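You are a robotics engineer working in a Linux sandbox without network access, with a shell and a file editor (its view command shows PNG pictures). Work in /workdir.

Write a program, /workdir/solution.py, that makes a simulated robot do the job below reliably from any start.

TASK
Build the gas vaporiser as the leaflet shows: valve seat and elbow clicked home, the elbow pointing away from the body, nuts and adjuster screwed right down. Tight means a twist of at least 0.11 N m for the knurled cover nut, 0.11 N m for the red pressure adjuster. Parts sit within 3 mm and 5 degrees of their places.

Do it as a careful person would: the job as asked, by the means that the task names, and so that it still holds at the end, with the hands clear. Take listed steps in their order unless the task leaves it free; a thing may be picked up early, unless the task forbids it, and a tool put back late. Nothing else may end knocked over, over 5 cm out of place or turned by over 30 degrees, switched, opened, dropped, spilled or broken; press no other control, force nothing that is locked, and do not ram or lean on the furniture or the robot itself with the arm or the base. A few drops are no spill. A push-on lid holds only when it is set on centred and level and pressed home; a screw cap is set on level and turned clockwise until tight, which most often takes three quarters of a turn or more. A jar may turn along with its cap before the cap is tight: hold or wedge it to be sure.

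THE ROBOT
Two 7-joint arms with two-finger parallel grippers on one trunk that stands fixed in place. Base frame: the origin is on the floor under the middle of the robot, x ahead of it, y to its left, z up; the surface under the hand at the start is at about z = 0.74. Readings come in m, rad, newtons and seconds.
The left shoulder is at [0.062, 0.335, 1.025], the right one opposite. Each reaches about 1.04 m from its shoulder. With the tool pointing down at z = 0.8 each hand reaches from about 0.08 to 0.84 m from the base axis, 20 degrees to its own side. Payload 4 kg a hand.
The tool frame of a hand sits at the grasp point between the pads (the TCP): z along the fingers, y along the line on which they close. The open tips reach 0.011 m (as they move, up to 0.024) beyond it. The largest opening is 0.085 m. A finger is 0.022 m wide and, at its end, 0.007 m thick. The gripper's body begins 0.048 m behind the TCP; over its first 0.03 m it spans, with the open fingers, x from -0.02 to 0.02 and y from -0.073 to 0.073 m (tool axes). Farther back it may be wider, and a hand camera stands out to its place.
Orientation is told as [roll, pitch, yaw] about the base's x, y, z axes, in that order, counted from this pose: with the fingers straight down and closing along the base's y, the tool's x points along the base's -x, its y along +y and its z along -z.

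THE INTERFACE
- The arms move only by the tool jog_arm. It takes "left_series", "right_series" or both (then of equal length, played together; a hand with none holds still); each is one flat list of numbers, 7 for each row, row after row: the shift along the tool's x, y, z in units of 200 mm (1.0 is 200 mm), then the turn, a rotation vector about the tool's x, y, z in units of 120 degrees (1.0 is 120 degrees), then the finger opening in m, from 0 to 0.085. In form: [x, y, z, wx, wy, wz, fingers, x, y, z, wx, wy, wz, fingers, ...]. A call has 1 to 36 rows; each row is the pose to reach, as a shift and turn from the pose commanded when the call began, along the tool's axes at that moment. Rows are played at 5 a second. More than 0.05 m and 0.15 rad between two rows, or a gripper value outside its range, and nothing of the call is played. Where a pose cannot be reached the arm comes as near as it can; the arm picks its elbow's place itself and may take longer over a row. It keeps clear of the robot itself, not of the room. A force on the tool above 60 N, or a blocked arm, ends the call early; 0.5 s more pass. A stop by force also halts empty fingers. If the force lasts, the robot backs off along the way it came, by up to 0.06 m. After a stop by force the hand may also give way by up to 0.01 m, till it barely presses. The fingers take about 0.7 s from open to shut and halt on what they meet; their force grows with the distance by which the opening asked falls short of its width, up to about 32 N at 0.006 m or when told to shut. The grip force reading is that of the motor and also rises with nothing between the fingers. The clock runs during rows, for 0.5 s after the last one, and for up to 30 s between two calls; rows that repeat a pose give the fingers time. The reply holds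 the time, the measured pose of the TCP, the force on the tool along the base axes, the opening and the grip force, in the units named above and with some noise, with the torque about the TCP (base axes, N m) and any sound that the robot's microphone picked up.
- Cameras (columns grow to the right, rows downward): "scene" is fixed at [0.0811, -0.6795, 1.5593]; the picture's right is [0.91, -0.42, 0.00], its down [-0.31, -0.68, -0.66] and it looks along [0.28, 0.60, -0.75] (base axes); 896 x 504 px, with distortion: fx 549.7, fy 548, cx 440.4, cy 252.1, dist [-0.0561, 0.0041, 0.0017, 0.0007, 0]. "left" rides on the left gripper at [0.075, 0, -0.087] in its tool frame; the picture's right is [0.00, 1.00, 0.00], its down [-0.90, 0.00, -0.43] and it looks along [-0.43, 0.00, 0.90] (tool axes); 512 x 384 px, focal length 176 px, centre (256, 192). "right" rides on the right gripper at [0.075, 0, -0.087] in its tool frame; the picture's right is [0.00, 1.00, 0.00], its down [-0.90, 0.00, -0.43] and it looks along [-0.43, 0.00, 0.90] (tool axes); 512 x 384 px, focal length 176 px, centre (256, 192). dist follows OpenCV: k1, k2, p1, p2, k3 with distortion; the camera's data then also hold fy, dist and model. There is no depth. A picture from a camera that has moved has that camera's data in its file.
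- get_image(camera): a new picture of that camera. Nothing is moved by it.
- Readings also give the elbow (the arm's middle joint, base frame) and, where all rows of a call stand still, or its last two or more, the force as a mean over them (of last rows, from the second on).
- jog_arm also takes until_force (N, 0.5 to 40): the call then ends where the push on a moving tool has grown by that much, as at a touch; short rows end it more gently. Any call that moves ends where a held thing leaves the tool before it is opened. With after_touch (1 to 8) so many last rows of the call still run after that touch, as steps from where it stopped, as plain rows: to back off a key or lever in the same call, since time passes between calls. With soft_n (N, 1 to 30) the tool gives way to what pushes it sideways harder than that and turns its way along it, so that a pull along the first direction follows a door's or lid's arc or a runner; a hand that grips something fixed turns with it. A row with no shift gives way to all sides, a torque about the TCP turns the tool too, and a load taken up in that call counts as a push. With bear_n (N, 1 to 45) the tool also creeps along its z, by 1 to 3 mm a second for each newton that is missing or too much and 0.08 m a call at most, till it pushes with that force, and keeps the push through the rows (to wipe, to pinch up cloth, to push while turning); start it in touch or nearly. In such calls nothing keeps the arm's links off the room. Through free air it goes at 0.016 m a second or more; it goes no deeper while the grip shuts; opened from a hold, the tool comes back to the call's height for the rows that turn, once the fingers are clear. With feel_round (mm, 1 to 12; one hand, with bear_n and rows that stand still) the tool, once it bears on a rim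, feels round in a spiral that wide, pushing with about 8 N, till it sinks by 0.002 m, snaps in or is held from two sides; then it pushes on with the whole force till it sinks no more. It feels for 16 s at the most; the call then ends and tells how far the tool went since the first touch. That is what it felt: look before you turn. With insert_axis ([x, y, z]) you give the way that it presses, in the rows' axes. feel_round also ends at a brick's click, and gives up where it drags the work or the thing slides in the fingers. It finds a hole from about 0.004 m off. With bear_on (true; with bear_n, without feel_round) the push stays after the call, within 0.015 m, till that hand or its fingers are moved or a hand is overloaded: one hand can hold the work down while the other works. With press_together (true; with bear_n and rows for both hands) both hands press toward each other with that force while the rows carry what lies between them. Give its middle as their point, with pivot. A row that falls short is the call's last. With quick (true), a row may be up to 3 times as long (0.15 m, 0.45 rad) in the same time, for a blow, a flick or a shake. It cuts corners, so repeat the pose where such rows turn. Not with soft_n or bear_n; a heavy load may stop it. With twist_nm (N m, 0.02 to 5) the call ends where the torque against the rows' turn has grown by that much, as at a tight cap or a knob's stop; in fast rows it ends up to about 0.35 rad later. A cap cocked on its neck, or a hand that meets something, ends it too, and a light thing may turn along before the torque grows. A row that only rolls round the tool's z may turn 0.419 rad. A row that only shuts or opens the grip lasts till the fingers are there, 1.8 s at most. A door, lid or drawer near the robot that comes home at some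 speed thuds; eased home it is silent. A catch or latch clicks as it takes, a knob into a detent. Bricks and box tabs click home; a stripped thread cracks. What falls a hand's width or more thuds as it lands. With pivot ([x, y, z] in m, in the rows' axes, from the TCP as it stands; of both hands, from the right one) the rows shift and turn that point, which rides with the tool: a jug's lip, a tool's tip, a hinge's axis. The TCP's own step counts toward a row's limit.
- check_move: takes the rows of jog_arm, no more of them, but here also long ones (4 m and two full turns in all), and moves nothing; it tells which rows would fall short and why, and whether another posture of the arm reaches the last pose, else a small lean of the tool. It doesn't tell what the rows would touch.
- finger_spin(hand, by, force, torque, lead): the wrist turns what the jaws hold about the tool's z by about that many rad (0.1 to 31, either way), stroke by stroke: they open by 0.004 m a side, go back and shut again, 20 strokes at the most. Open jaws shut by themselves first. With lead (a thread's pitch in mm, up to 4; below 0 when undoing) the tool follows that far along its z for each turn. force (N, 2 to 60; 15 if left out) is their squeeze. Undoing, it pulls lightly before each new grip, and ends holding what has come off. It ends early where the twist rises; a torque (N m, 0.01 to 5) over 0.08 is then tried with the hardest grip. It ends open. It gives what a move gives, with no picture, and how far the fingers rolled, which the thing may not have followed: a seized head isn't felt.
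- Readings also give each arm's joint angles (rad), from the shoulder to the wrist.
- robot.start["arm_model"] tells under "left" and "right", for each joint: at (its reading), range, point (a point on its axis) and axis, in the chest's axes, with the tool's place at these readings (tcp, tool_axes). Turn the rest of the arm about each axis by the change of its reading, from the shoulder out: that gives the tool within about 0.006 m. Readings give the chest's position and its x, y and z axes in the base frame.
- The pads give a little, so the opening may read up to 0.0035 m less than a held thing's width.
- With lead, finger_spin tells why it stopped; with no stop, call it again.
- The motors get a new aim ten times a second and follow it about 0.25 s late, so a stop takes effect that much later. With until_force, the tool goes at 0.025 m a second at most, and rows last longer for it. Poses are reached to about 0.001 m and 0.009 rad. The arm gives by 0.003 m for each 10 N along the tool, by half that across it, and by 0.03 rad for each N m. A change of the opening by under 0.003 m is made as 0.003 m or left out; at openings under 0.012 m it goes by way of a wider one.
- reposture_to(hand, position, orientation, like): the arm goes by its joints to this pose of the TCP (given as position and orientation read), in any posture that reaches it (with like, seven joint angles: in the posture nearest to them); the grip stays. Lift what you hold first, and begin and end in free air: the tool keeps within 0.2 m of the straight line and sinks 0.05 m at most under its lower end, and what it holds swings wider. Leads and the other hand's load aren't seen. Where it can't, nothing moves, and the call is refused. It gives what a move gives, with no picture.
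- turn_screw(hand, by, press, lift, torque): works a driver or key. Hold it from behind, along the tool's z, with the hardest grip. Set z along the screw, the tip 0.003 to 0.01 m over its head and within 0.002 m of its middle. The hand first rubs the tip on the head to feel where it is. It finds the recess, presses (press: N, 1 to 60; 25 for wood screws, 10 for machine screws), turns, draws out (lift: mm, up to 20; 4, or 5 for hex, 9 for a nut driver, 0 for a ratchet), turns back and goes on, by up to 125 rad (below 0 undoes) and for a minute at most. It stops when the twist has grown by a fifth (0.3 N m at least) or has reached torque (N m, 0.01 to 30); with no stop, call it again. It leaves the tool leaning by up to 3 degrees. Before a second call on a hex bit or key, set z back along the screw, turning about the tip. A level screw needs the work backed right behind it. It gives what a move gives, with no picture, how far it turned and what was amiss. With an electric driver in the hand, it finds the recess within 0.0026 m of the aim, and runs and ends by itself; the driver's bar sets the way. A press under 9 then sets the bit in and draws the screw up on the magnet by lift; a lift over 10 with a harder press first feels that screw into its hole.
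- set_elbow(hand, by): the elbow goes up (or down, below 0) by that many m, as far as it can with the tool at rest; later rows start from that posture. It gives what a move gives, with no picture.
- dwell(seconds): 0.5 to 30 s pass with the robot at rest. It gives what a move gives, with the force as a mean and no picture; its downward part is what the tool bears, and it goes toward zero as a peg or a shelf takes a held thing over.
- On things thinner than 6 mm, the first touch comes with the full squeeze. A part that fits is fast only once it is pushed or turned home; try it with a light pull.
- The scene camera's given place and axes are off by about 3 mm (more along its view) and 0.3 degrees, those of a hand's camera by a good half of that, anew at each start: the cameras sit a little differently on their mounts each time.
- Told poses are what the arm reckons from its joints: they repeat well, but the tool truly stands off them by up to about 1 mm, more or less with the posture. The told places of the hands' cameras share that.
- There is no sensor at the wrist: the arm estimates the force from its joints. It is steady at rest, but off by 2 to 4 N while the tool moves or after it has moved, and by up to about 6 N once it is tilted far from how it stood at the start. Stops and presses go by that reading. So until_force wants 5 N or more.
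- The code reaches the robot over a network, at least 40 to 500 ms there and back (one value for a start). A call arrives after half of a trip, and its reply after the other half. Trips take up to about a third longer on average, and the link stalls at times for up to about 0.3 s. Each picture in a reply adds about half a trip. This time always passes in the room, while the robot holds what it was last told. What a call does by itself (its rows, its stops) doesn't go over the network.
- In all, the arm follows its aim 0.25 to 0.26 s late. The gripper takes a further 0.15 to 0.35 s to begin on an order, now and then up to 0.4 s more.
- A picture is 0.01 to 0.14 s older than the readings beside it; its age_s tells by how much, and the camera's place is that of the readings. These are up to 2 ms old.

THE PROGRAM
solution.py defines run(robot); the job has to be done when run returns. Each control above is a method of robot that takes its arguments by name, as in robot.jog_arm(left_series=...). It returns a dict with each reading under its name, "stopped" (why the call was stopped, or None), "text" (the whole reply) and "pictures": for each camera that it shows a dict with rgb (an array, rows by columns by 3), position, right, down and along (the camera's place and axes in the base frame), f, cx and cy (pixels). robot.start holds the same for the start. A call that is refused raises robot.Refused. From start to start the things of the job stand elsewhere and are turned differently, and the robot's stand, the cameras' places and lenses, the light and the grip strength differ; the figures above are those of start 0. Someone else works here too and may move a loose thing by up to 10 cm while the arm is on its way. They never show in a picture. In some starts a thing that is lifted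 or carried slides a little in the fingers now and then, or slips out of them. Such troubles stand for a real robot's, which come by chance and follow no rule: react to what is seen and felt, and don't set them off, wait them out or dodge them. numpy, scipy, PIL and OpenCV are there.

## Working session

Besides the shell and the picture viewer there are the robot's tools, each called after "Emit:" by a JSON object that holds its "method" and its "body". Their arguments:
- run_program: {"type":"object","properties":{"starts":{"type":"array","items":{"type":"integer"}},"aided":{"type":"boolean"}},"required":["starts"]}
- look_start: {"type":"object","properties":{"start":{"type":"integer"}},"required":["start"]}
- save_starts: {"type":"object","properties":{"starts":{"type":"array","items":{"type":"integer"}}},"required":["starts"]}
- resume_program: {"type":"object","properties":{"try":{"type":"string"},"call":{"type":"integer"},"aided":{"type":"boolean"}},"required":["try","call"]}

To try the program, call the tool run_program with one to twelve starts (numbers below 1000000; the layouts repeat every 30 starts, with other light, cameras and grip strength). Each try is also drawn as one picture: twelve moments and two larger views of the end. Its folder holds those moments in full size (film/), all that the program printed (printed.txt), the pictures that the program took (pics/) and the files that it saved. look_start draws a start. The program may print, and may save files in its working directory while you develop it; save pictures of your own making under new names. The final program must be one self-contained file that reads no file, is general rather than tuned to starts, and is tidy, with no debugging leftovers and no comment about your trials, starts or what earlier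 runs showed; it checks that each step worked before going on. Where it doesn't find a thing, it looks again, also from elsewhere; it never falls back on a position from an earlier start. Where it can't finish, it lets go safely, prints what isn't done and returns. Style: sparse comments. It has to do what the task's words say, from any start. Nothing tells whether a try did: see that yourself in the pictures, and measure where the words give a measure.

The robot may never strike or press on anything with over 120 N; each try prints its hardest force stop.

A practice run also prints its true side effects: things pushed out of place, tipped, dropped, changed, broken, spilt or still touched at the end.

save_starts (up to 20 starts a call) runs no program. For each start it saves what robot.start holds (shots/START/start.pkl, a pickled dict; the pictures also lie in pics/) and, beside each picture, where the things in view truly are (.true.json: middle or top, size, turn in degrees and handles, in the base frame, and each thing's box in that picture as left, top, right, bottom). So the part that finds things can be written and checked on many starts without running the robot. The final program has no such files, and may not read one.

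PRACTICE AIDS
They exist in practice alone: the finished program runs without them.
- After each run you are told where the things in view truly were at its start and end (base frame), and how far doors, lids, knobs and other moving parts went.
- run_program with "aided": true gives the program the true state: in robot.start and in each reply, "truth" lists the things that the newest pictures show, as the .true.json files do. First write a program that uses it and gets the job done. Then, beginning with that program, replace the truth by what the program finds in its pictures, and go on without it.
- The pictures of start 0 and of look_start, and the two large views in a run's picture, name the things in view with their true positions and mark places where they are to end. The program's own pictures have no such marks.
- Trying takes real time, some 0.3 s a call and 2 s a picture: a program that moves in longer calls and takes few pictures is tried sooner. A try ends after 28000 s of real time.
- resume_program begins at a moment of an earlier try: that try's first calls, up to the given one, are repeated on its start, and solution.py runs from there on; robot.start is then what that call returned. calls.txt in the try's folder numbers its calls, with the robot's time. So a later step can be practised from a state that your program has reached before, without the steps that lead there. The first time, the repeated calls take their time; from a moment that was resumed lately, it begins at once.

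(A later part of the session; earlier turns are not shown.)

```bash
cd /workdir && cat src/e_bench.py
```

```text
# ---------------------------------------------------------------- what is on the bench

class Thing:
    """A loose part as one picture showed it."""

    def __init__(self, kind, posture, spot, offset, score, view):
        self.kind, self.posture, self.score, self.view = kind, posture, score, view
        self.p, self.pose = spot.p, spot @ offset
        self.quality = score / norm(spot.p - view.camera.p)
        self.original = self

    def carried(self, carry):
        """The same part as it would lie after a move."""
        other = copy.copy(self)
        other.p, other.pose = carry @ self.p, carry @ self.pose
        return other

    def flip(self):
        self.posture, self.pose = 'upside down', self.pose @ self.kind.flip

    @property
    def middle(self):
        return self.pose @ (0, 0, self.kind.height / 2)

    @property
    def handles(self):
        """The rods by which the part can be held however it lies: their middle, axis and length."""
        kind, pose = self.kind, self.pose
        if kind is ROCKER:
            return [(pose @ (x, 0, 0.005), pose.R[:, 0], 0.022) for x in (-0.016, 0.022)]
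        foot = kind.tips if kind.rim else 0.0
        return [(pose @ (0, 0, (foot + kind.height) / 2), pose.R[:, 2], kind.height - foot)]

    @property
    def cylinders(self):
        kind = self.kind
        if self.posture == 'astray':
            return [(*self.p[:2], kind.radius, self.middle[2] - TABLE + kind.height / 2)]
        if kind is COVER:
            return [(*self.p[:2], kind.radius, 0.015), (*self.p[:2], 0.04, 0.025), (*self.p[:2], 0.023, kind.height)]
        if kind is ROCKER:
            return [(*(self.pose @ (x, 0, 0))[:2], 0.013, kind.height) for x in (-0.017, 0, 0.017)]
        if kind is ELBOW:
            return [(*(self.pose @ (x, 0, z))[:2], 0.017, kind.height) for x, z in ((0, 0.016), (0.022, 0.021))]
        if self.posture == 'lying':
            return [(*self.p[:2], np.hypot(kind.radius, kind.height / 2), kind.width)]
        return [(*self.p[:2], kind.radius, kind.height)]


def shows_pad(view, rocker):
    pad, bar = view.sample(view.project(rocker @ np.array([(-0.0206, 0, 0.01), (-0.01, 0, 0.01)]))).sum(1)
    return pad < 0.7 * bar


def shows_underside(view, rocker):
    """The rocker's underside has a wider pad than its top, and no pip at the other end."""
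    r, a = np.arange(2.5, 6.5, 0.1)[:, None], rad(np.r_[-50:51:10, 130:231:10])
    P = np.stack(np.broadcast_arrays(-20.6 + r * np.cos(a), r * np.sin(a), 10), -1) * MM
    rings = view.sample(view.project(rocker @ P), cv2.INTER_CUBIC)[..., 1].mean(1)
    pad, bar = view.sample(view.project(rocker @ np.array([(-0.0206, 0, 0.01), (-0.012, 0, 0.01)])))[:, 1]
    pad_radius = 2.5 + 0.1 * np.clip((bar - rings) / max(bar - pad, 1), 0, 1).sum()
    pip = np.vstack([ring(21, 0, 10.5, r, gap=0.6)[0] for r in (1, 2, 3, 3.6)]) * MM
    red, green, _ = np.log(view.sample(view.project(rocker @ pip)) + 5).T
    return pad_radius > 4.9 or red.std() + (red - green).std() < 0.045


def shows_bore(view, elbow):
    hole, rim = (view.sample(view.project(elbow @ (ring(0, 0, 31, r, gap=1)[0] * MM)))[:, 1] for r in (4, 11))
    return np.median(hole) < 0.72 * np.median(rim)


def shows_bare_spring(view, seat):
    patches = Patches(view)
    return (patches.share(patches.has('blue'), seat @ (ring(0, 0, 6, 10.8)[0] * MM)) or 0) > 0.25


def shows_spring_seat(view, cover):
    hole, tower = (view.sample(view.project(cover @ (ring(0, 0, 47, r, gap=1)[0] * MM)))[:, 1] for r in (3, 14))
    return np.percentile(hole, 75) > 1.8 * np.median(tower)


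def match(view, patch, kind, posture, offset):
    """Fits one posture of a part to a patch's outline; returns a Thing or None."""
    shape = posed(kind.shape, offset)
    period = 360 if posture == 'lying' else kind.period
    centre = middle(patch)
    start = at_height(view.cast(centre, TABLE + min(kind.height, kind.width) / 2), TABLE)

    def outline(pose):
        return hull(view.project(pose @ shape(pose.inv() @ view.camera.p)[0]))

    guesses = []
    for yaw in rad(np.arange(0, period, 10)) if period else [0.0]:
        pose = Pose(start, rz(yaw))
        pose = pose.shifted(view.cast(centre) - view.cast(middle(outline(pose))))
        guesses.append((overlap(outline(pose), patch), yaw, pose))
    guesses.sort(key=lambda guess: -guess[0])
    distinct = guesses[:1]
    for guess in guesses:
        if guess[0] > 0.8 * guesses[0][0] and all(abs(wrap(guess[1] - other[1])) > rad(35) for other in distinct):
            distinct.append(guess)
    best = None
    for cover, _, guess in distinct[:6]:
        if cover < 0.45:
            continue
        turns = rad(np.arange(-15, 16, 3)) if period else (0.0,)
        for radius in (0.001, 0.003 + 0.12 * kind.radius):
            pose, _ = search(view, shape, guess, radius, turns)
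            pose, score = fit([view], shape, pose, [3e-3, 3e-3, 0, 0, 0, 0.1 * bool(period)], (2, 1.5, 1.5))
            score *= overlap(outline(pose), patch) * (1 if kind is not ROCKER or shows_pad(view, pose) else 0.3)
            if best is None or score > best.score:
                best = Thing(kind, posture, pose, offset, score, view)
    return best


def match_round(view, pixels, shape, rim, period):
    """Finds a large round thing, which may be partly out of view, by its rim (height, radius) and then its turn."""
    edge = join([ring(0, 0, *rim, gap=4)])
    centre = view.cast(np.mean(pixels, axis=1)[::-1], TABLE + rim[0] * MM)
    pose, _ = search(view, lambda eye: edge, Pose(at_height(centre, TABLE)), 0.035)
    pose, _ = search(view, shape, pose, 0.002, rad(np.arange(0, period or 1, 2.5)))
    pose, score = fit([view], shape, pose, [3e-3, 3e-3, 0, 0, 0, 0.05 * bool(period)])
    return pose, score * view.sees(pose @ shape(pose.inv() @ view.camera.p)[0]).mean()


def distance(points, cylinders):
    """From each point to each cylinder (x, y, radius, height) that stands on the table; below 0 inside."""
    c = np.array(cylinders)
    aside = norm(points[..., None, :2] - c[:, :2], axis=-1) - c[:, 2]
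    above = points[..., None, 2] - TABLE - c[:, 3]
    return np.hypot(np.maximum(aside, 0), np.maximum(above, 0)) + np.minimum(np.maximum(aside, above), 0)


class Bench:
    """What is known of the table: the body, the loose parts and the leaflet."""

    def __init__(self):
        self.body, self.leaflet = None, None
        self.done, self.things, self.dropped, self.pictures = [], [], set(), []
        self.missed = []  # where a part seemed to be, but a closer look or the fingers found none

    @property
    def stage(self):
        kinds = [step.kind for step in self.done]
        return 'covered' if COVER in kinds else 'open' if DIAPHRAGM in kinds else 'empty'

    @property
    def shape(self):
        return body_shape(self.stage, [step.at for step in self.done if step.kind is NUT])

    @property
    def wanted(self):
        return list(dict.fromkeys(step.kind for step in STEPS if step not in self.done))

    def behind_leaflet(self, P, eye):
        """Which points stand behind the leaflet or are hidden by it."""
        if self.leaflet is None:
            return np.zeros(P.shape[:-1], bool)
        P, eye = self.leaflet[0].inv() @ P, self.leaflet[0].inv() @ eye
        depth, ahead = P[..., 0] - LEAFLET_LEAN * P[..., 2], max(LEAFLET_LEAN * eye[2] - eye[0], 0)
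        crossing = eye[1] + (P[..., 1] - eye[1]) * ahead / np.maximum(ahead + depth, 1e-6)
        return (depth > 0) & (np.minimum(np.abs(P[..., 1]), np.abs(crossing)) < self.leaflet[1])

    def before_leaflet(self, patches):
        return patches.odd & ~self.behind_leaflet(patches.spot, patches.view.camera.p)

    def body_mask(self, view):
        mask = np.zeros(view.rgb.shape[:2], np.uint8)
        for x, y, r, h in self.body_cylinders():
            P = np.vstack([ring(x, y, TABLE + z, r + 0.0015, gap=r / 4)[0] for z in (0, h)])
            if ((view.camera.inv() @ P)[:, 2] > 0.03).all():
                cv2.fillConvexPoly(mask, np.int32(hull(view.project(P))), 1)
        return mask > 0

    def identify(self, patches, pixels, area, whole):
        view, (rows, columns) = patches.view, pixels
        patch = hull(np.c_[columns, rows])
        found = []
        for kind in self.wanted:
            footprint = np.pi * kind.radius * (kind.radius if kind.period != 360 else kind.width / 2)
            if not 0.4 < area / footprint < 4.5 or patches.has(kind.colours)[pixels].mean() < 0.3:
                continue
            if kind.rim:
                pose, score = match_round(view, pixels, kind.shape, kind.rim, kind.period)
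                if score > 0.45:
                    found.append((score, Thing(kind, 'upright', pose, Pose((0, 0, 0)), score, view)))
                continue
            for posture, offset in kind.postures if whole else ():
                thing = match(view, patch, kind, posture, offset)
                if thing and thing.score > 0.2:
                    usual = posture == 'upright' or kind is ELBOW or kind in self.dropped
                    found.append((thing.score * (1 if usual else 0.7), thing))
        return max(found, key=lambda pair: pair[0])[1] if found else None

    def notice(self, patches):
        """Brings the list of loose parts up to date with a picture."""
        around = np.array([(x, y, 0.003) for x in (-0.004, 0, 0.004) for y in (-0.004, 0, 0.004)])
        self.things = [thing for thing in self.things if patches.share(~patches.bare, thing.p + around) != 0]
        loose = self.before_leaflet(patches) & ~self.body_mask(patches.view)
        unexplained = np.zeros_like(loose)
        for pixels, area, whole in patches.split(loose):
            new = self.identify(patches, pixels, area, whole)
            unexplained[pixels] = new is None or new.score < 0.35
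            self.add(new)
        # A part may have run together with glare or with its neighbour.
        for mask in [patches.sharp] + [patches.has(colours) for colours in {kind.colours for kind in self.wanted}]:
            for pixels, area, whole in patches.split(ndimage.binary_closing(mask) & unexplained):
                new = self.identify(patches, pixels, area, whole)
                if new and new.score > 0.35:
                    self.add(new)
                    unexplained[pixels] = False

    def forget(self, thing):
        self.things = [other for other in self.things if other is not thing]

    def add(self, new):
        if new is None or not (0.2 < new.p[0] < 0.85 and abs(new.p[1]) < 0.65):
            return
        doubtful = new.score < 0.42 and any(norm(new.p - p) < 0.03 for p in self.missed)
        same = [old for old in self.things if norm(old.p - new.p) < 0.016]
        if not doubtful and not any(norm(old.p - new.p) < 0.006 and old.quality > 1.2 * new.quality for old in same):
            self.things = [old for old in self.things if old not in same] + [new]

    def find_body(self, pictures, best_score=0.4):
        best, rim = None, (COVER_FOOT + EAR, 57.5) if self.stage == 'covered' else (RIM, 58)
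        for patches in pictures:
            for pixels, area, _ in patches.split(self.before_leaflet(patches)):
                if 0.008 < area < 0.06:
                    pose, score = match_round(patches.view, pixels, self.shape, rim, 360)
                    if score > best_score and patches.view.sees(pose @ (np.r_[SPIGOT_AT, SPIGOT_TOP] * MM)):
                        best, best_score = pose, score
        return best

    def find_leaflet(self, pictures):
        """The leaflet's foot is the nearest long straight edge with paper beyond it and table before it."""
        points = [np.zeros((0, 3))]
        for patches in pictures:
            paper = patches.has('white grey')
            for pixels, area, _ in patches.split(paper):
                P = patches.spot[pixels]
                P = P[patches.view.sees(P - 0.006 * EX) & (P[:, 0] > 0.5)]
                if area > 0.002 and len(P):
                    u, v = np.round(patches.view.project(P - 0.006 * EX)).astype(int).T
                    points.append(P[~paper[v, u] & (~patches.odd[v, u] | patches.has('brass bronze')[v, u])])
        P = np.unique(np.round(np.vstack(points) / 0.003), axis=0) * 0.003
        best, longest = None, 0.1
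        for yaw in rad(np.arange(-40, 41)):
            x, y, _ = (P @ rz(yaw)).T
            for front in np.arange(0.4, 0.9, 0.003):
                on = np.sort(y[np.abs(x - front - 0.003) < 0.004])
                runs = np.split(on, np.flatnonzero(np.diff(on) > 0.04) + 1)
                on = max(runs, key=len)
                if len(on) and len(on) * 0.0015 > longest:
                    longest = len(on) * 0.0015
                    half = max(on[-1] - on[0], 2 * LEAFLET_WIDTH - (on[-1] - on[0])) / 2
                    best = Pose(rz(yaw) @ (front, (on[0] + on[-1]) / 2, TABLE), rz(yaw)), half
        return best

    def likely_middles(self, pictures, kind, around):
        """Points in the room where several pictures show a part's colour and the body is not."""
        k = np.arange(-0.13, 0.13, 0.004)
        grid = np.stack(np.meshgrid(k + around[0], k + around[1], TABLE + np.arange(0.006, 0.08, 0.004)), -1)
        votes = np.zeros(grid.shape[:-1])
        for patches in pictures:
            colour = ndimage.binary_fill_holes(patches.has(kind.colours.split()[0])) + 0.5 * patches.has(kind.colours)
            colour = cv2.GaussianBlur(np.float32(colour), (0, 0), 400 * (kind.radius if kind.rim else kind.width / 2))
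            u, v = np.moveaxis(patches.view.project(grid), -1, 0)
            votes += np.sqrt(ndimage.map_coordinates(colour, [v, u], order=1))
        peaks = (votes == ndimage.maximum_filter(votes, 5)) & (votes > 0.4 * len(pictures))
        points = grid[peaks][np.argsort(8 * norm((grid[peaks] - around)[:, :2], axis=1) - votes[peaks])]
        return [p for p in points if self.has_room(kind, p)][:2 if kind.rim or kind is ELBOW else 6]

    def has_room(self, kind, p):
        """Whether a part's middle can be at a point without being in the body, or being another part."""
        others = [thing for thing in self.things if thing.kind is not kind or thing.score > 0.6]
        gap = distance(p[None], self.body_cylinders() + [c for thing in others for c in thing.cylinders]).min()
        missed = any(norm(p - other) < 0.005 for other in self.missed)
        return not missed and not self.behind_leaflet(p, p) and (bool(kind.rim) or gap > 0.003 * (kind is not ROCKER))

    def find_stray(self, pictures, kind, around, place):
        """A part that may lie anyhow: on or against other things, or in its own place.

        Many attitudes are fitted at each likely point; then the best fits are jogged and fitted again."""
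        views, solid = [patches.view for patches in pictures], isinstance(kind.shape, Solid)
        middle = EZ * (kind.rim[0] * MM if kind.rim else kind.height / 2)
        sigma = np.array([0.004 + 0.1 * kind.radius] * 3 + [0.3, 0.3, 0.4 * bool(kind.period)])

        def fitted(pose):
            pose, score = fit(views, kind.shape, pose, sigma, (12, 8, 6, 4, 2, 1.5) if kind.rim else (4, 3, 2, 1.5))
            inside = [pose @ (0.7 * kind.shape(pose.inv() @ view.camera.p)[0] + 0.3 * middle) for view in views]
            shares = [[seen.share(seen.has(names), P) for names in (kind.colours.split()[0], kind.colours)]
                      for seen, P in zip(pictures, inside)]
            shares = [pair for pair in shares if None not in pair]
            main, any_colour = np.mean(shares, axis=0) if len(shares) > 1 else (0, 0)
            main = any_colour if kind is FILTER and abs(pose.R[2, 2]) > 0.99 else main
            centre = pose @ middle
            possible = centre[2] > TABLE + 0.002 and (norm(pose.p - place.p) < 0.006 or self.has_room(kind, centre))
            if kind is ROCKER:
                on_side = abs(pose.R[2, 1]) > 0.75
                score *= 0.9 if on_side else pose.R[2, 2] > 0.5 and sum(shows_pad(view, pose) for view in views) > 1
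            possible &= not kind.rim or pose.R[2, 2] > 0.5
            return score * min(1, any_colour / 0.6) * min(1, main / 0.2) * possible, pose

        heights = np.linspace(1, -1, 40) if solid else np.linspace(1, 0.55, 16 if kind is DIAPHRAGM else 9)
        attitudes = [rot(np.arccos(z) * flat(2.4 * i)) @ rz(turn) for i, z in enumerate(heights)
                     for turn in rad(np.arange(0, kind.period or 1, 45))]
        middles = self.likely_middles(pictures, kind, around)
        guesses = [Pose(p - R @ middle, R) for p in middles for R in attitudes]
        for p, view in zip(middles, views * 2) if kind is ROCKER else ():
            level, _ = search(view, kind.shape, Pose(p - middle), 0.018, rad(np.arange(0, 360, 6)))
            guesses += [level @ pivoted(middle, rot(pitch * EY) @ rz(turn) @ rot(roll * EX))
                        for pitch, turn, roll in product((0, 0.3, -0.3), (0, np.pi), rad([0, 90, -90]))]
        guesses += [Pose(self.on_top(around + (x, y, 0)), place.R) for x, y in product((-0.008, 0, 0.008), repeat=2)]
        fits, random = [fitted(pose) for pose in guesses + [place]], np.random.default_rng(0)
        for _ in range(8):
            fits = sorted(fits, key=lambda pair: -pair[0])[:5]
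            for _, pose in fits * 3:
                shift, turn = (0.6 * sigma * random.normal(size=6)).reshape(2, 3)
                fits.append(fitted(pose @ pivoted(middle, rot(turn)).shifted(shift)))
        score, pose = max(fits, key=lambda pair: pair[0])
        spot = Pose(at_height(pose @ middle, TABLE))
        found = score > (0.4 if kind is SPRING else 0.55)
        return Thing(kind, 'astray', spot, spot.inv() @ pose, score, views[0]) if found else None

    def on_top(self, p):
        """The point over a spot at which a thing would stand on the body, or else on the table."""
        return at_height(p, TABLE + max([0] + [h for x, y, r, h in self.body_cylinders() if norm(p[:2] - (x, y)) < r]))

    def body_cylinders(self):
        local = body_bulk(self.stage)
        for step in self.done:
            if not step.kind.rim:
                along = np.arange(-22, 23, 11) if step.kind is ROCKER else (0,)
                local += [(step.at[0] + x, step.at[1], step.kind.width / MM / 2, (step.home + step.kind.height) / MM)
                          for x in along]
        local = np.array(local) * MM
        return list(np.c_[(self.body @ (local[:, :3] * (1, 1, 0)))[:, :2], local[:, 2:]])

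    def free(self, p, radius, ignore=None):
        """Whether the table was seen bare all round a spot, and nothing has come there since."""
        P = np.vstack([ring(p[0], p[1], TABLE, r, gap=0.008)[0] for r in np.linspace(0.005, radius + 0.02, 4)])
        return (self.clearance(at_height(p, TABLE + 0.01)[None], np.array([radius]), ignore) > 0.03
                and any((patches.share(patches.bare, P) or 0) > 0.95 and patches.view.sees(P).all()
                        for patches in self.pictures))

    def clearance(self, centres, radii, ignore=None, body=True):
        """The least gap between some spheres and the things on the table."""
        cylinders = [c for thing in self.things if thing is not ignore for c in thing.cylinders]
        cylinders += self.body_cylinders() if body and self.body is not None else []
        gap = (distance(centres, cylinders) - radii[:, None]).min() if cylinders else 1.0
        if self.leaflet is not None:
            x, y, z = np.moveaxis(self.leaflet[0].inv() @ centres, -1, 0)
            gaps = [(LEAFLET_LEAN * z - x) / np.hypot(1, LEAFLET_LEAN), np.abs(y) - self.leaflet[1], z - LEAFLET_HEIGHT]
            gap = min(gap, (np.max(gaps, axis=0) - radii).min())
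        return float(gap)
```

```bash
cd /workdir && sed -n 1,420p src/f_job.py
```

```text
# ---------------------------------------------------------------- getting about, looking, taking

def lowest_tip(pose, width):
    return min((pose @ (x, y, tip_reach(width)))[2] for x in (-0.011, 0.011) for y in (-width / 2, width / 2))


def pinch(thing):
    """For a part in any posture: the middle and width of a grip, and the yaws at which it can be made."""
    kind, pose = thing.kind, thing.pose
    if kind is ELBOW and thing.posture != 'upright':
        return pose @ (0.0115, 0, 0.02), 0.049, pose.yaw + rad([90, 270])
    centre = pose @ (0, 0, (kind.tips + kind.height) / 2)
    if thing.posture == 'lying':
        return centre, kind.width, heading(pose.R[:, 2]) + rad([0, 180])
    if kind is ROCKER:
        centre = centre - 0.0135 * pose.R[:, 0]
    return centre, kind.width, pose.yaw + (rad([0, 180]) if kind.period == 360 else kind.turns)


class Hands:
    """Both arms over the bench."""

    def __init__(self, robot):
        self.robot, self.reading = robot, robot.start
        self.arms = [Arm(self, 'left'), Arm(self, 'right')]
        self.bench = Bench()
        self.active, self.last_seen, self.clicks = None, np.array([0.5, 0.0, TABLE]), 0
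        self.tried, self.pulled, self.misses = [], False, 0

    def use(self, arm):
        if self.active not in (None, arm):
            self.park(self.active)
        self.active = arm

    def park(self, arm):
        """Takes an arm out of the way, and back into its usual posture if it has left that."""
        if not arm.contorted:
            try:
                return self.travel(arm, arm.parking)
            except Setback:
                pass
        high = at_height(arm.aim.p, TABLE + 0.27)
        for p in (high, np.minimum(high, (0.45, 1, 2))):
            arm.move(Pose(p, arm.aim.R))
            arm.resync()
        if arm.tool.p[2] < TABLE + 0.17:
            raise Setback(f'the {arm.name} arm does not get clear')
        try:
            return arm.repose(arm.parking)
        except Setback:
            self.unwind(arm)
            return arm.repose(arm.parking)

    def unwind(self, arm):
        """Goes into the usual posture by small steps of the joints, on the way that has most room."""
        def room(way):
            centres, radii = arm.spheres([arm.pose_at(q) for q in way])
            x, y, z = centres.reshape(-1, 3).T
            return min(self.bench.clearance(centres, radii), x.min() - 0.15, WALL - y.max(), z.min() - TABLE - 0.1)

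        way = max((np.linspace(arm.read('joint angles'), (turn, lift, 0, bend, 0, 0.95, 0), 7)[1:]
                   for turn, lift, bend in product((-0.3, 0.1, 0.5), (0, 0.3), (1.4, 1.7))), key=room)
        for q in way if room(way) > 0.02 else ():
            arm.repose(arm.pose_at(q), q)

    def cost(self, arm, pose, opening=None, ignore=None, body=True):
        """How awkward a pose is; infinite if it is out of reach or touches something."""
        if not arm.reaches(pose) or arm.stretch(pose.shifted(at_height((0, 0), TABLE + 0.1 - pose.p[2]))) > 0.728:
            return np.inf
        gap = self.bench.clearance(*arm.spheres([pose], opening), ignore, body)
        if gap < 0.002:
            return np.inf
        return (max(0, 1 - gap / 0.025) * 3 + (arm.winding(pose) / rad(150)) ** 4 + max(0, arm.crossing(pose) - 0.8) * 5
                + ((arm.stretch(pose) - 0.48) / 0.24) ** 2 + 0.05 * abs(arm.winding(pose) - arm.winding(arm.aim)))

    def travel(self, arm, goal, opening=None, descend=True):
        """Rises as far as needed to pass over everything, goes across and, if asked to, down to the goal."""
        for z in TABLE + np.arange(0.085, 0.33, 0.008):
            ends = [Pose(at_height(pose.p, max(z, pose.p[2])), pose.R) for pose in (arm.aim, goal)]
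            path = ends[:1] + arm.steps(*ends, 0.015)
            gap = self.bench.clearance(*arm.spheres(path, max(arm.opening, opening or 0)))
            if gap > 0.012 and min(map(arm.stretch, path)) > 0.258:
                break
        if ends[0].p[2] > arm.aim.p[2] + 0.002:
            arm.go(ends[0], step=0.025)
        arm.go(*ends[1:], *[goal] * descend, opening=opening)

    def look_down(self, arm, point, height, yaw=None, opening=None):
        """A picture from straight above a point, or from as near to that as can be."""
        self.use(arm)
        if arm.contorted and not arm.hold and arm.aim.R[2, 2] < -0.99:
            self.park(arm)
        yaw = yaw_of(arm.aim.R) if yaw is None else yaw
        inward = -flat(arm.bearing(point))
        options = []
        for turn in rad(np.arange(-180, 180, 15)):
            R = down(yaw + turn)
            for back, up in product((0, 0.03, -0.04, 0.07, -0.08, 0.12), (0, 0.02, 0.04, 0.08)):
                pose = Pose(at_height(point, TABLE + height + up) + back * inward - R @ CAMERA_AT, R)
                options.append((0.4 * abs(turn) + 25 * up + 40 * abs(back), pose))
        for _, pose in sorted(options, key=lambda option: option[0]):
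            if arm.reaches(pose) and self.bench.clearance(*arm.spheres([pose], opening)) > 0.0125:
                self.travel(arm, pose, opening)
                return arm.look()
        raise Setback('there is no place from which to look')

    def nearest_arm(self, p):
        return min(self.arms, key=lambda arm: abs(norm(p[:2] - arm.shoulder[:2]) - 0.4) - 0.05 * (arm is self.active)
                   + max(0, -arm.side * arm.bearing(p) - 0.95))

    def overview(self, p):
        p = np.clip(p, (0.32, -0.55, TABLE), (0.66, 0.5, TABLE))
        arm = self.nearest_arm(p)
        return Patches(self.look_down(arm, p - arm.side * 0.075 * EY, 0.28, arm.side * np.pi / 2, 0.085))

    def survey(self):
        bench = self.bench
        for x in (0.5, 0.4):
            bench.pictures += [self.overview(np.array([x, y, TABLE])) for y in (-0.42, -0.26, -0.1, 0.1, 0.26, 0.42)]
            bench.leaflet = bench.find_leaflet(bench.pictures)
            bench.body = bench.find_body(bench.pictures)
            if bench.body is not None:
                for patches in bench.pictures:
                    bench.notice(patches)
                return
        raise Setback('the body was not found')

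    def calibrate(self, arm):
        """Three pictures of the body from round about tell how the camera really sits on the hand."""
        bench, reaches = self.bench, (8, 8, 6, 6, 4, 4, 3, 3, 2, 2, 1.5, 1.5)
        for least in (0.72, 0.72, 0.66):
            arm.mount[:] = 0
            bench.body = bench.find_body([Patches(self.look_down(arm, bench.body.p, 0.25, opening=0.085))]) or bench.body
            too_far = max(0, arm.stretch(Pose(bench.body.p, TOOL_DOWN)) - 0.66)
            centre = bench.body.p - too_far * flat(arm.bearing(bench.body.p))
            views, fits = [], []
            for yaw in rad([90, 180, 270])[::arm.side] + arm.bearing(centre):
                self.travel(arm, Pose(centre + 0.095 * EZ, down(yaw)), 0.085)
                views.append(arm.look())
            for shift, depth in product((0 * EX, EX, -EX, EY, -EY), (-0.005, 0, 0.005)):
                arm.mount[:] = 0, 0, depth, 0, 0, 0
                body, score = fit(views, bench.shape, bench.body.shifted(0.005 * shift), [5e-3, 5e-3, 0, 0, 0, 0.1],
                                  reaches, [3e-3] * 3 + [rad(0.2)] * 3)
                fits.append((score, body, arm.mount.copy()))
            score, body, arm.mount[:] = max(fits, key=lambda option: option[0])
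            if score > least:
                bench.body = body
                return
        raise Setback(f'the {arm.name} camera does not show the body clearly')

    def fit_body(self, view, least=0.5):
        """The body's exact pose, if the picture shows it about where it was."""
        bench = self.bench
        body, _ = search(view, bench.shape, bench.body, 0.006, rad([-3, -1.5, 0, 1.5, 3]))
        body, score = fit([view], bench.shape, body, [2e-3, 2e-3, 5e-4, 0, 0, 0.03])
        return Pose(at_height(body.p, TABLE), body.R) if score > least else None

    def find_body(self, arm, yaw=None):
        """Looks at the body from above, and round about if it is no longer there. Returns the picture."""
        bench, last = self.bench, self.bench.body.p
        for shift in [(0, 0, 0), (0, 0, 0), 0.1 * EY, -0.1 * EY, -0.1 * EX, 0.1 * EX]:
            view = self.look_down(arm, bench.body.p, 0.19, yaw)
            body = self.fit_body(view)
            if body:
                bench.body = body
                return view
            moved = bench.find_body([Patches(self.look_down(arm, last + shift, 0.28, yaw))])
            bench.body = moved or bench.body
        raise Setback('the body was not found')

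    def seek(self, kind):
        """The best known part of a kind; if there is none, looks from more and more places."""
        bench = self.bench
        alike = [thing.p for thing in bench.things if thing.kind.colours == kind.colours]
        places = [np.array([x, y, TABLE]) for x in (0.36, 0.5, 0.64) for y in np.arange(-0.48, 0.5, 0.16)]
        places = [self.last_seen] + sorted(places, key=lambda p: norm(p - self.last_seen))
        while True:
            found = [thing for thing in bench.things if thing.kind is kind]
            if found:
                return min(found, key=lambda thing: norm(thing.p - bench.body.p) - 2 * min(thing.score, 0.5))
            if alike and (len(places) < 18 or kind not in bench.dropped):
                p = alike.pop()
                bench.notice(Patches(self.look_down(self.nearest_arm(p), p, 0.17)))
            elif places:
                bench.notice(self.overview(places.pop(0)))
            else:
                return None

    def inspect(self, arm, thing, yaw=None):
        """The part as seen from close above; None if it is not there or is something else."""
        bench, kind, self.last_seen = self.bench, thing.kind, thing.p
        try:
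            view = self.look_down(arm, thing.p, 0.16 + kind.radius / 3, yaw, min(0.085, pinch(thing)[1] + 0.016))
        finally:
            bench.forget(thing)
        bench.notice(Patches(view))
        least = 0.3 if kind not in bench.dropped else 0.7 if kind.rim else 0.42
        there = [new for new in bench.things if new.kind is kind and norm(new.p - thing.p) < 0.015]
        bench.things = [new for new in bench.things if new not in there or new.score > least]
        return next((new for new in there if new.view is view and new.score > least), None)

    def upside_down(self, arm, thing, grasp):
        """Whether a standing part has its narrow foot on top, judged from above and from the side."""
        self.travel(arm, grasp, thing.kind.width + 0.016, descend=False)
        views, sigma = (thing.view, arm.look()), [1e-3, 1e-3, 0, 0, 0, 0]
        upright, flipped = (np.mean([fit([view], shape, thing.pose, sigma, (2, 1.5, 1.5))[1] for view in views])
                            for shape in (thing.kind.shape, posed(thing.kind.shape, thing.kind.flip)))
        return upright < flipped + 0.11

    def close_on(self, arm, grasp, opening, slack=0.002):
        """Comes down to a pose and shuts the fingers; returns their width."""
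        self.travel(arm, grasp, min(0.085, opening), descend=False)
        if arm.feel(grasp, 8):
            if arm.tool.p[2] > grasp.p[2] + slack:
                raise Blocked('a finger came down on something')
            arm.ease()
        arm.grip(0)
        return arm.width

    def take(self, arm, thing, grasp):
        """Comes down on a part, shuts the fingers on it and lifts it."""
        width = pinch(thing)[1]
        self.misses += 1
        if not -0.003 < self.close_on(arm, grasp, width + 0.016) - width < 0.002:
            self.bench.dropped.add(thing.kind)
            raise Setback(f'the fingers missed the {thing.kind.name}')
        self.misses = 0
        self.bench.forget(thing)
        arm.hold = Hold(thing, arm.tool, arm.width)
        arm.rise(0.02)
        return arm.hold

    def in_hand(self, arm, view):
        """How far a picture shows the held part off its place between the fingers; raises if it has slid."""
        hold, hidden = arm.hold, view.held
        shape = posed(hold.kind.shape, Pose((0, 0, 0), hold.pose.R))
        sigma, view.held = [4e-4, 1e-3, 2e-3, 0, 0, 0.02 * bool(hold.kind.period)], ()
        fits = [fit([view], shape, view.tool @ Pose(hold.pose.p + sag * EZ), sigma, (2, 2, 1.5, 1.5))
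                for sag in (0, 0.003, 0.006)]
        pose, score = fits[np.argmax([score for _, score in fits] - np.array([0, 0.03, 0.06]))]
        view.held, off = hidden, view.tool.inv() @ pose.p - hold.pose.p
        hold.sag = off[2] if hold.sag is None else hold.sag
        if score < 0.3 or norm(off[:2]) > 0.0018 or off[2] > min(hold.sag + 0.0023, 0.0038):
            raise Setback(f'the {hold.kind.name} has slid in the fingers')
        return off

    def set_down(self, arm, pose):
        """Lowers the held part to the table with the tool near a pose, lets go and looks how it has come to lie."""
        hold = arm.hold
        self.travel(arm, pose, descend=False)
        arm.go(pose.shifted(0.02 * EZ), step=0.02)
        arm.feel(pose.shifted(-0.04 * EZ), 6, 0.002)
        arm.release(0.014)
        self.last_seen = at_height(arm.tool @ hold.pose.p, TABLE)
        self.bench.dropped.add(hold.kind)
        arm.rise(0.05)
        self.bench.notice(Patches(self.look_down(arm, self.last_seen, 0.17)))

    def free_spots(self, thing):
        """Spots on the table with room for a part, the handiest first."""
        spots = [np.array([x, y, TABLE]) for x in np.arange(0.3, 0.66, 0.025) for y in np.arange(-0.4, 0.4, 0.025)]
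        spots.sort(key=lambda p: norm(p - thing.p) + norm(p - (0.48, 0, TABLE)))
        return (p for p in spots if self.bench.free(p, thing.kind.radius + 0.01, thing))

    def put_aside(self, arm):
        """Sets the held part on a free spot, whichever way it hangs. A rocker on its side is canted to fall flat."""
        hold = arm.hold
        hang = max(tip_reach(hold.width) + 0.003, hold.spheres[:, 2:].sum(1).max())
        cant = rad(-28) * round(hold.pose.R[1, 2]) * (hold.kind is ROCKER)
        for p in self.free_spots(hold.thing):
            for turn in rad([0, 45, -45, 90, -90, 180]):
                pose = Pose(p + hang * EZ, down(yaw_of(arm.aim.R) + turn) @ rot(cant * EX))
                if self.cost(arm, pose) < 2:
                    return self.set_down(arm, pose)
        return self.set_down(arm, hold.taken)

    def pull_body(self, away):
        """Draws the body a little way off a point, by a stud or its outlet, to make room round a part."""
        bench, options = self.bench, []
        nuts = [step.at for step in bench.done if step.kind is NUT]
        for arm, at, side in product(self.arms, STUDS + [SPIGOT_AT], (0, np.pi)):
            width, tips = np.array((14.4, 30) if at is SPIGOT_AT else (20, 54) if at in nuts else (6, 52)) * MM
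            grasp = bench.body @ Pose((*np.multiply(at, MM), tips + tip_reach(width)), down(heading(at) + side))
            way = 0.035 * flat(bench.body.yaw + heading(at))
            gaps = [distance(at_height(p - way, TABLE), bench.body_cylinders()).min()
                    for p in [away] + [thing.p for thing in bench.things]]
            cost = sum(self.cost(arm, pose, width + 0.012, body=False) for pose in (grasp, grasp.shifted(way)))
            cost += 100 * max(0, norm((bench.body.p + way)[:2] - (0.49, 0)) - 0.1) + sum(gap < 0.01 for gap in gaps[1:])
            options.append((cost - 300 * min(gaps[0], 0.035), arm, grasp, width, way))
        cost, arm, grasp, width, way = min(options, key=lambda option: option[0])
        if cost < np.inf:
            self.use(arm)
            if abs(self.close_on(arm, grasp, width + 0.012) - width) < 0.004:
                arm.feel(arm.aim.shifted(way), 20, 0.003)
                bench.body = bench.body.shifted(at_height(arm.tool.p - grasp.p, 0))
            arm.release(0.012)
            arm.rise(0.05)
            self.find_body(arm)

    def any_grips(self, thing):
        """All grips on a part however it lies: (cost, gap round the fingers, arm, grasp, opening)."""
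        kind = thing.kind
        leans = rad([(0, 0), (14, 0), (-14, 0), (28, 0), (-28, 0), *product((0, 14, -14), (8, -8))])
        for arm, (centre, axis, length), yaw, (lean, cant), shift, (spare, depth) in product(
                self.arms, thing.handles, rad(np.arange(0, 360, 15)), leans, (0, 0.006, -0.006),
                ((0.008, 0.004), (0.005, 0.004), (0.004, -0.0035))):
            R = down(yaw, lean) @ rot(cant * EX)
            along = abs(axis @ R[:, 1])
            width = along * length + np.sqrt(1 - along ** 2) * kind.width
            grasp = Pose(centre, R) @ Pose((shift, 0, depth - tip_reach(width)))
            grasp = grasp.shifted(max(0, TABLE + 0.002 - lowest_tip(grasp, width)) * EZ)
            if (depth > 0 or abs(axis @ R[:, 0]) < 0.4) and arm.reaches(grasp) and arm.reaches(grasp.shifted(0.06 * EZ)):
                gap = self.bench.clearance(*arm.spheres([grasp], width + spare), thing)
                cost = 400 * (max(0, 0.005 - gap) + max(0, 0.002 - gap)) + 60 * abs(shift) - 230 * spare - 120 * depth
                cost += 3 * min(along, 1.1 - along) + 20 * along * (kind is ROCKER) + (arm.winding(grasp) / rad(150)) ** 4
                cost += 4 * norm(np.cross(axis, R[:, 2])) if kind.rim else abs(lean) + 4 * abs(cant)
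                cost += 2 * sum(norm(old.p - grasp.p) < 0.01 and abs(old.R[:, 1] @ R[:, 1]) > 0.9 for old in self.tried)
                yield cost, gap, arm, grasp, width + spare

    def retrieve(self, thing):
        """Gets hold of a part in an awkward place by any grip that has room, and puts it aside."""
        bench, kind, options = self.bench, thing.kind, list(self.any_grips(thing))
        if not options:
            raise Setback(f'the {kind.name} is out of reach')
        _, gap, arm, grasp, opening = min(options, key=lambda option: option[0])
        near = distance(thing.middle, bench.body_cylinders()).min()
        beside = near < 0.035 and thing.middle[2] < TABLE + 0.03 and norm(thing.p - bench.body.p) > 0.058
        cramped = gap < 0.001 or any(norm(old.p - grasp.p) < 0.015 for old in self.tried)
        self.pulled = beside and cramped and not self.pulled
        if self.pulled:
            self.pull_body(thing.p)
            raise Setback(f'the {kind.name} lay too close to the body')
        self.tried.append(grasp)
        self.use(arm)
        if self.close_on(arm, grasp, opening, 0.007) < 0.008:
            bench.missed.append(thing.middle)
            raise Setback(f'the fingers missed the {kind.name}')
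        start, on_body = arm.aim, not kind.rim and near < 0.012
        caught = arm.feel(start.shifted(0.012 * EZ), 14, 0.003)
        if caught or (on_body and (arm.read('contact_force')[2] < -7 or not self.fit_body(arm.look(), 0.35))):
            arm.feel(start, 6, 0.003)
            raise Setback(f'the {kind.name} is caught')
        bench.forget(thing)
        arm.hold = Hold(thing, start, arm.width)
        self.put_aside(arm)

    def relocate(self, arm, thing, suits):
        """Moves a part to a free spot, turned as needed, where it suits."""
        kind, (centre, width, yaws) = thing.kind, pinch(thing)
        tips = kind.tips if kind.rim else 0.003
        across = np.cross(flat(arm.bearing(centre)), EZ)
        options = []
        for lean, yaw in product(rad([0, 7, -7, 14, -14]), yaws):
            grasp = Pose(centre, rot(lean * across) @ down(yaw)) @ Pose((0, 0, 0.005 - tip_reach(width)))
            grasp = grasp.shifted((TABLE + tips - lowest_tip(grasp, width)) * EZ)
            askew = abs(lean * grasp.R[:, 1] @ np.cross(across, EZ))
            options.append((self.cost(arm, grasp, width + 0.016, thing) + 8 * abs(lean) + 20 * askew, grasp))
        cost, grasp = min(options, key=lambda option: option[0])
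        for p in self.free_spots(thing) if cost < np.inf else ():
            for turn in rad([0, 45, -45, 90, -90, 135, -135, 180]):
                carry = Pose(p - thing.p) @ pivoted(thing.p, rz(turn))
                if self.cost(arm, carry @ grasp, width + 0.016, thing) < 3 and suits(thing.carried(carry)):
                    self.use(arm)
                    return self.set_down(arm, carry @ self.take(arm, thing, grasp).taken)
        return self.retrieve(thing)

    def tilts(self, arm, thing):
        """Ways to take a fallen part with a leaning hand and turn it over: (cost, grasp, end)."""
        centre, width, yaws = pinch(thing)
        if thing.kind is ROCKER:  # stood on its end a little past upright, it falls over the right way
            tops, angle, depth, leans = [-thing.pose.R[:, 0]], rad(112), thing.kind.radius, [(rad(60), -1)]
        elif thing.posture == 'lying':
            tops, angle, depth = [flat(heading(thing.pose.R[:, 2]))], np.arccos(thing.pose.R[2, 2]), 0
            leans = [(angle / 3, 1), (angle * 2 / 3, -1)]
        else:
            tops, angle, depth = [flat(yaw) for yaw in yaws[::2]], np.pi / 2, thing.kind.width / 2
            leans = [(rad(30), 1), (rad(60), -1)]
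        ways = []
        for top in tops:
            over = pivoted(centre, rot(np.cross(top, EZ) * angle))
            over = over.shifted((TABLE + depth - (over @ thing.pose.p)[2]) * EZ)
            for lean, side in leans:
                z = -np.cos(lean) * EZ - np.sin(lean) * top
                x = side * (np.cos(lean) * top - np.sin(lean) * EZ)
                grasp = Pose(centre + (0.006 - tip_reach(width)) * z, np.c_[x, np.cross(z, x), z])
                grasp = grasp.shifted(max(0, TABLE + 0.0012 - lowest_tip(grasp, width)) * EZ)
                grasp = grasp.shifted(max(0, TABLE + 0.0005 - lowest_tip(over @ grasp, width)) * top)
                first = self.cost(arm, grasp, width + 0.016, thing.original)
                for turn in rad(np.arange(-180, 180, 30)) if first < np.inf else ():
                    end = pivoted(centre, rz(turn)) @ over @ grasp
                    cost = first + self.cost(arm, end, width + 0.016, thing.original) + 0.3 * abs(turn)
                    path = arm.steps(grasp.shifted(0.05 * EZ), end.shifted(0.05 * EZ), turn=0.25) if cost < np.inf else []
                    if path and all(0.285 < arm.stretch(pose) < 0.715 and arm.keeps_off_wall(pose) for pose in path) \
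                            and self.bench.clearance(*arm.spheres(path, width), thing.original) > 0.01:
                        ways.append((cost, grasp, end))
        return sorted(ways, key=lambda way: way[0])

    def arm_to_turn(self, thing):
        """The arm that can best turn a fallen part where it lies, or else the nearest."""
        costs = {arm: way[0] for arm in self.arms for way in self.tilts(arm, thing)[:1]}
        return min(costs, key=costs.get) if costs else self.nearest_arm(thing.p)

    def turn_up(self, arm, thing):
        """Stands a lying part up, or lays an upside-down one on its side; if need be, moves it first."""
        self.use(arm)
        for _, grasp, end in self.tilts(arm, thing)[:6]:
            if arm.can_follow([grasp.shifted(0.06 * EZ), grasp, end.shifted(0.05 * EZ), end]):
                self.take(arm, thing, grasp)
                return self.set_down(arm, end)
        return self.relocate(arm, thing, lambda there: norm(there.p - thing.p) + norm(there.pose.R - thing.pose.R) > 0.05
                             and any(way[0] < 2 for way in self.tilts(arm, there)))


# ---------------------------------------------------------------- the build

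class Job(Hands):
    def __init__(self, robot):
        super().__init__(robot)
```

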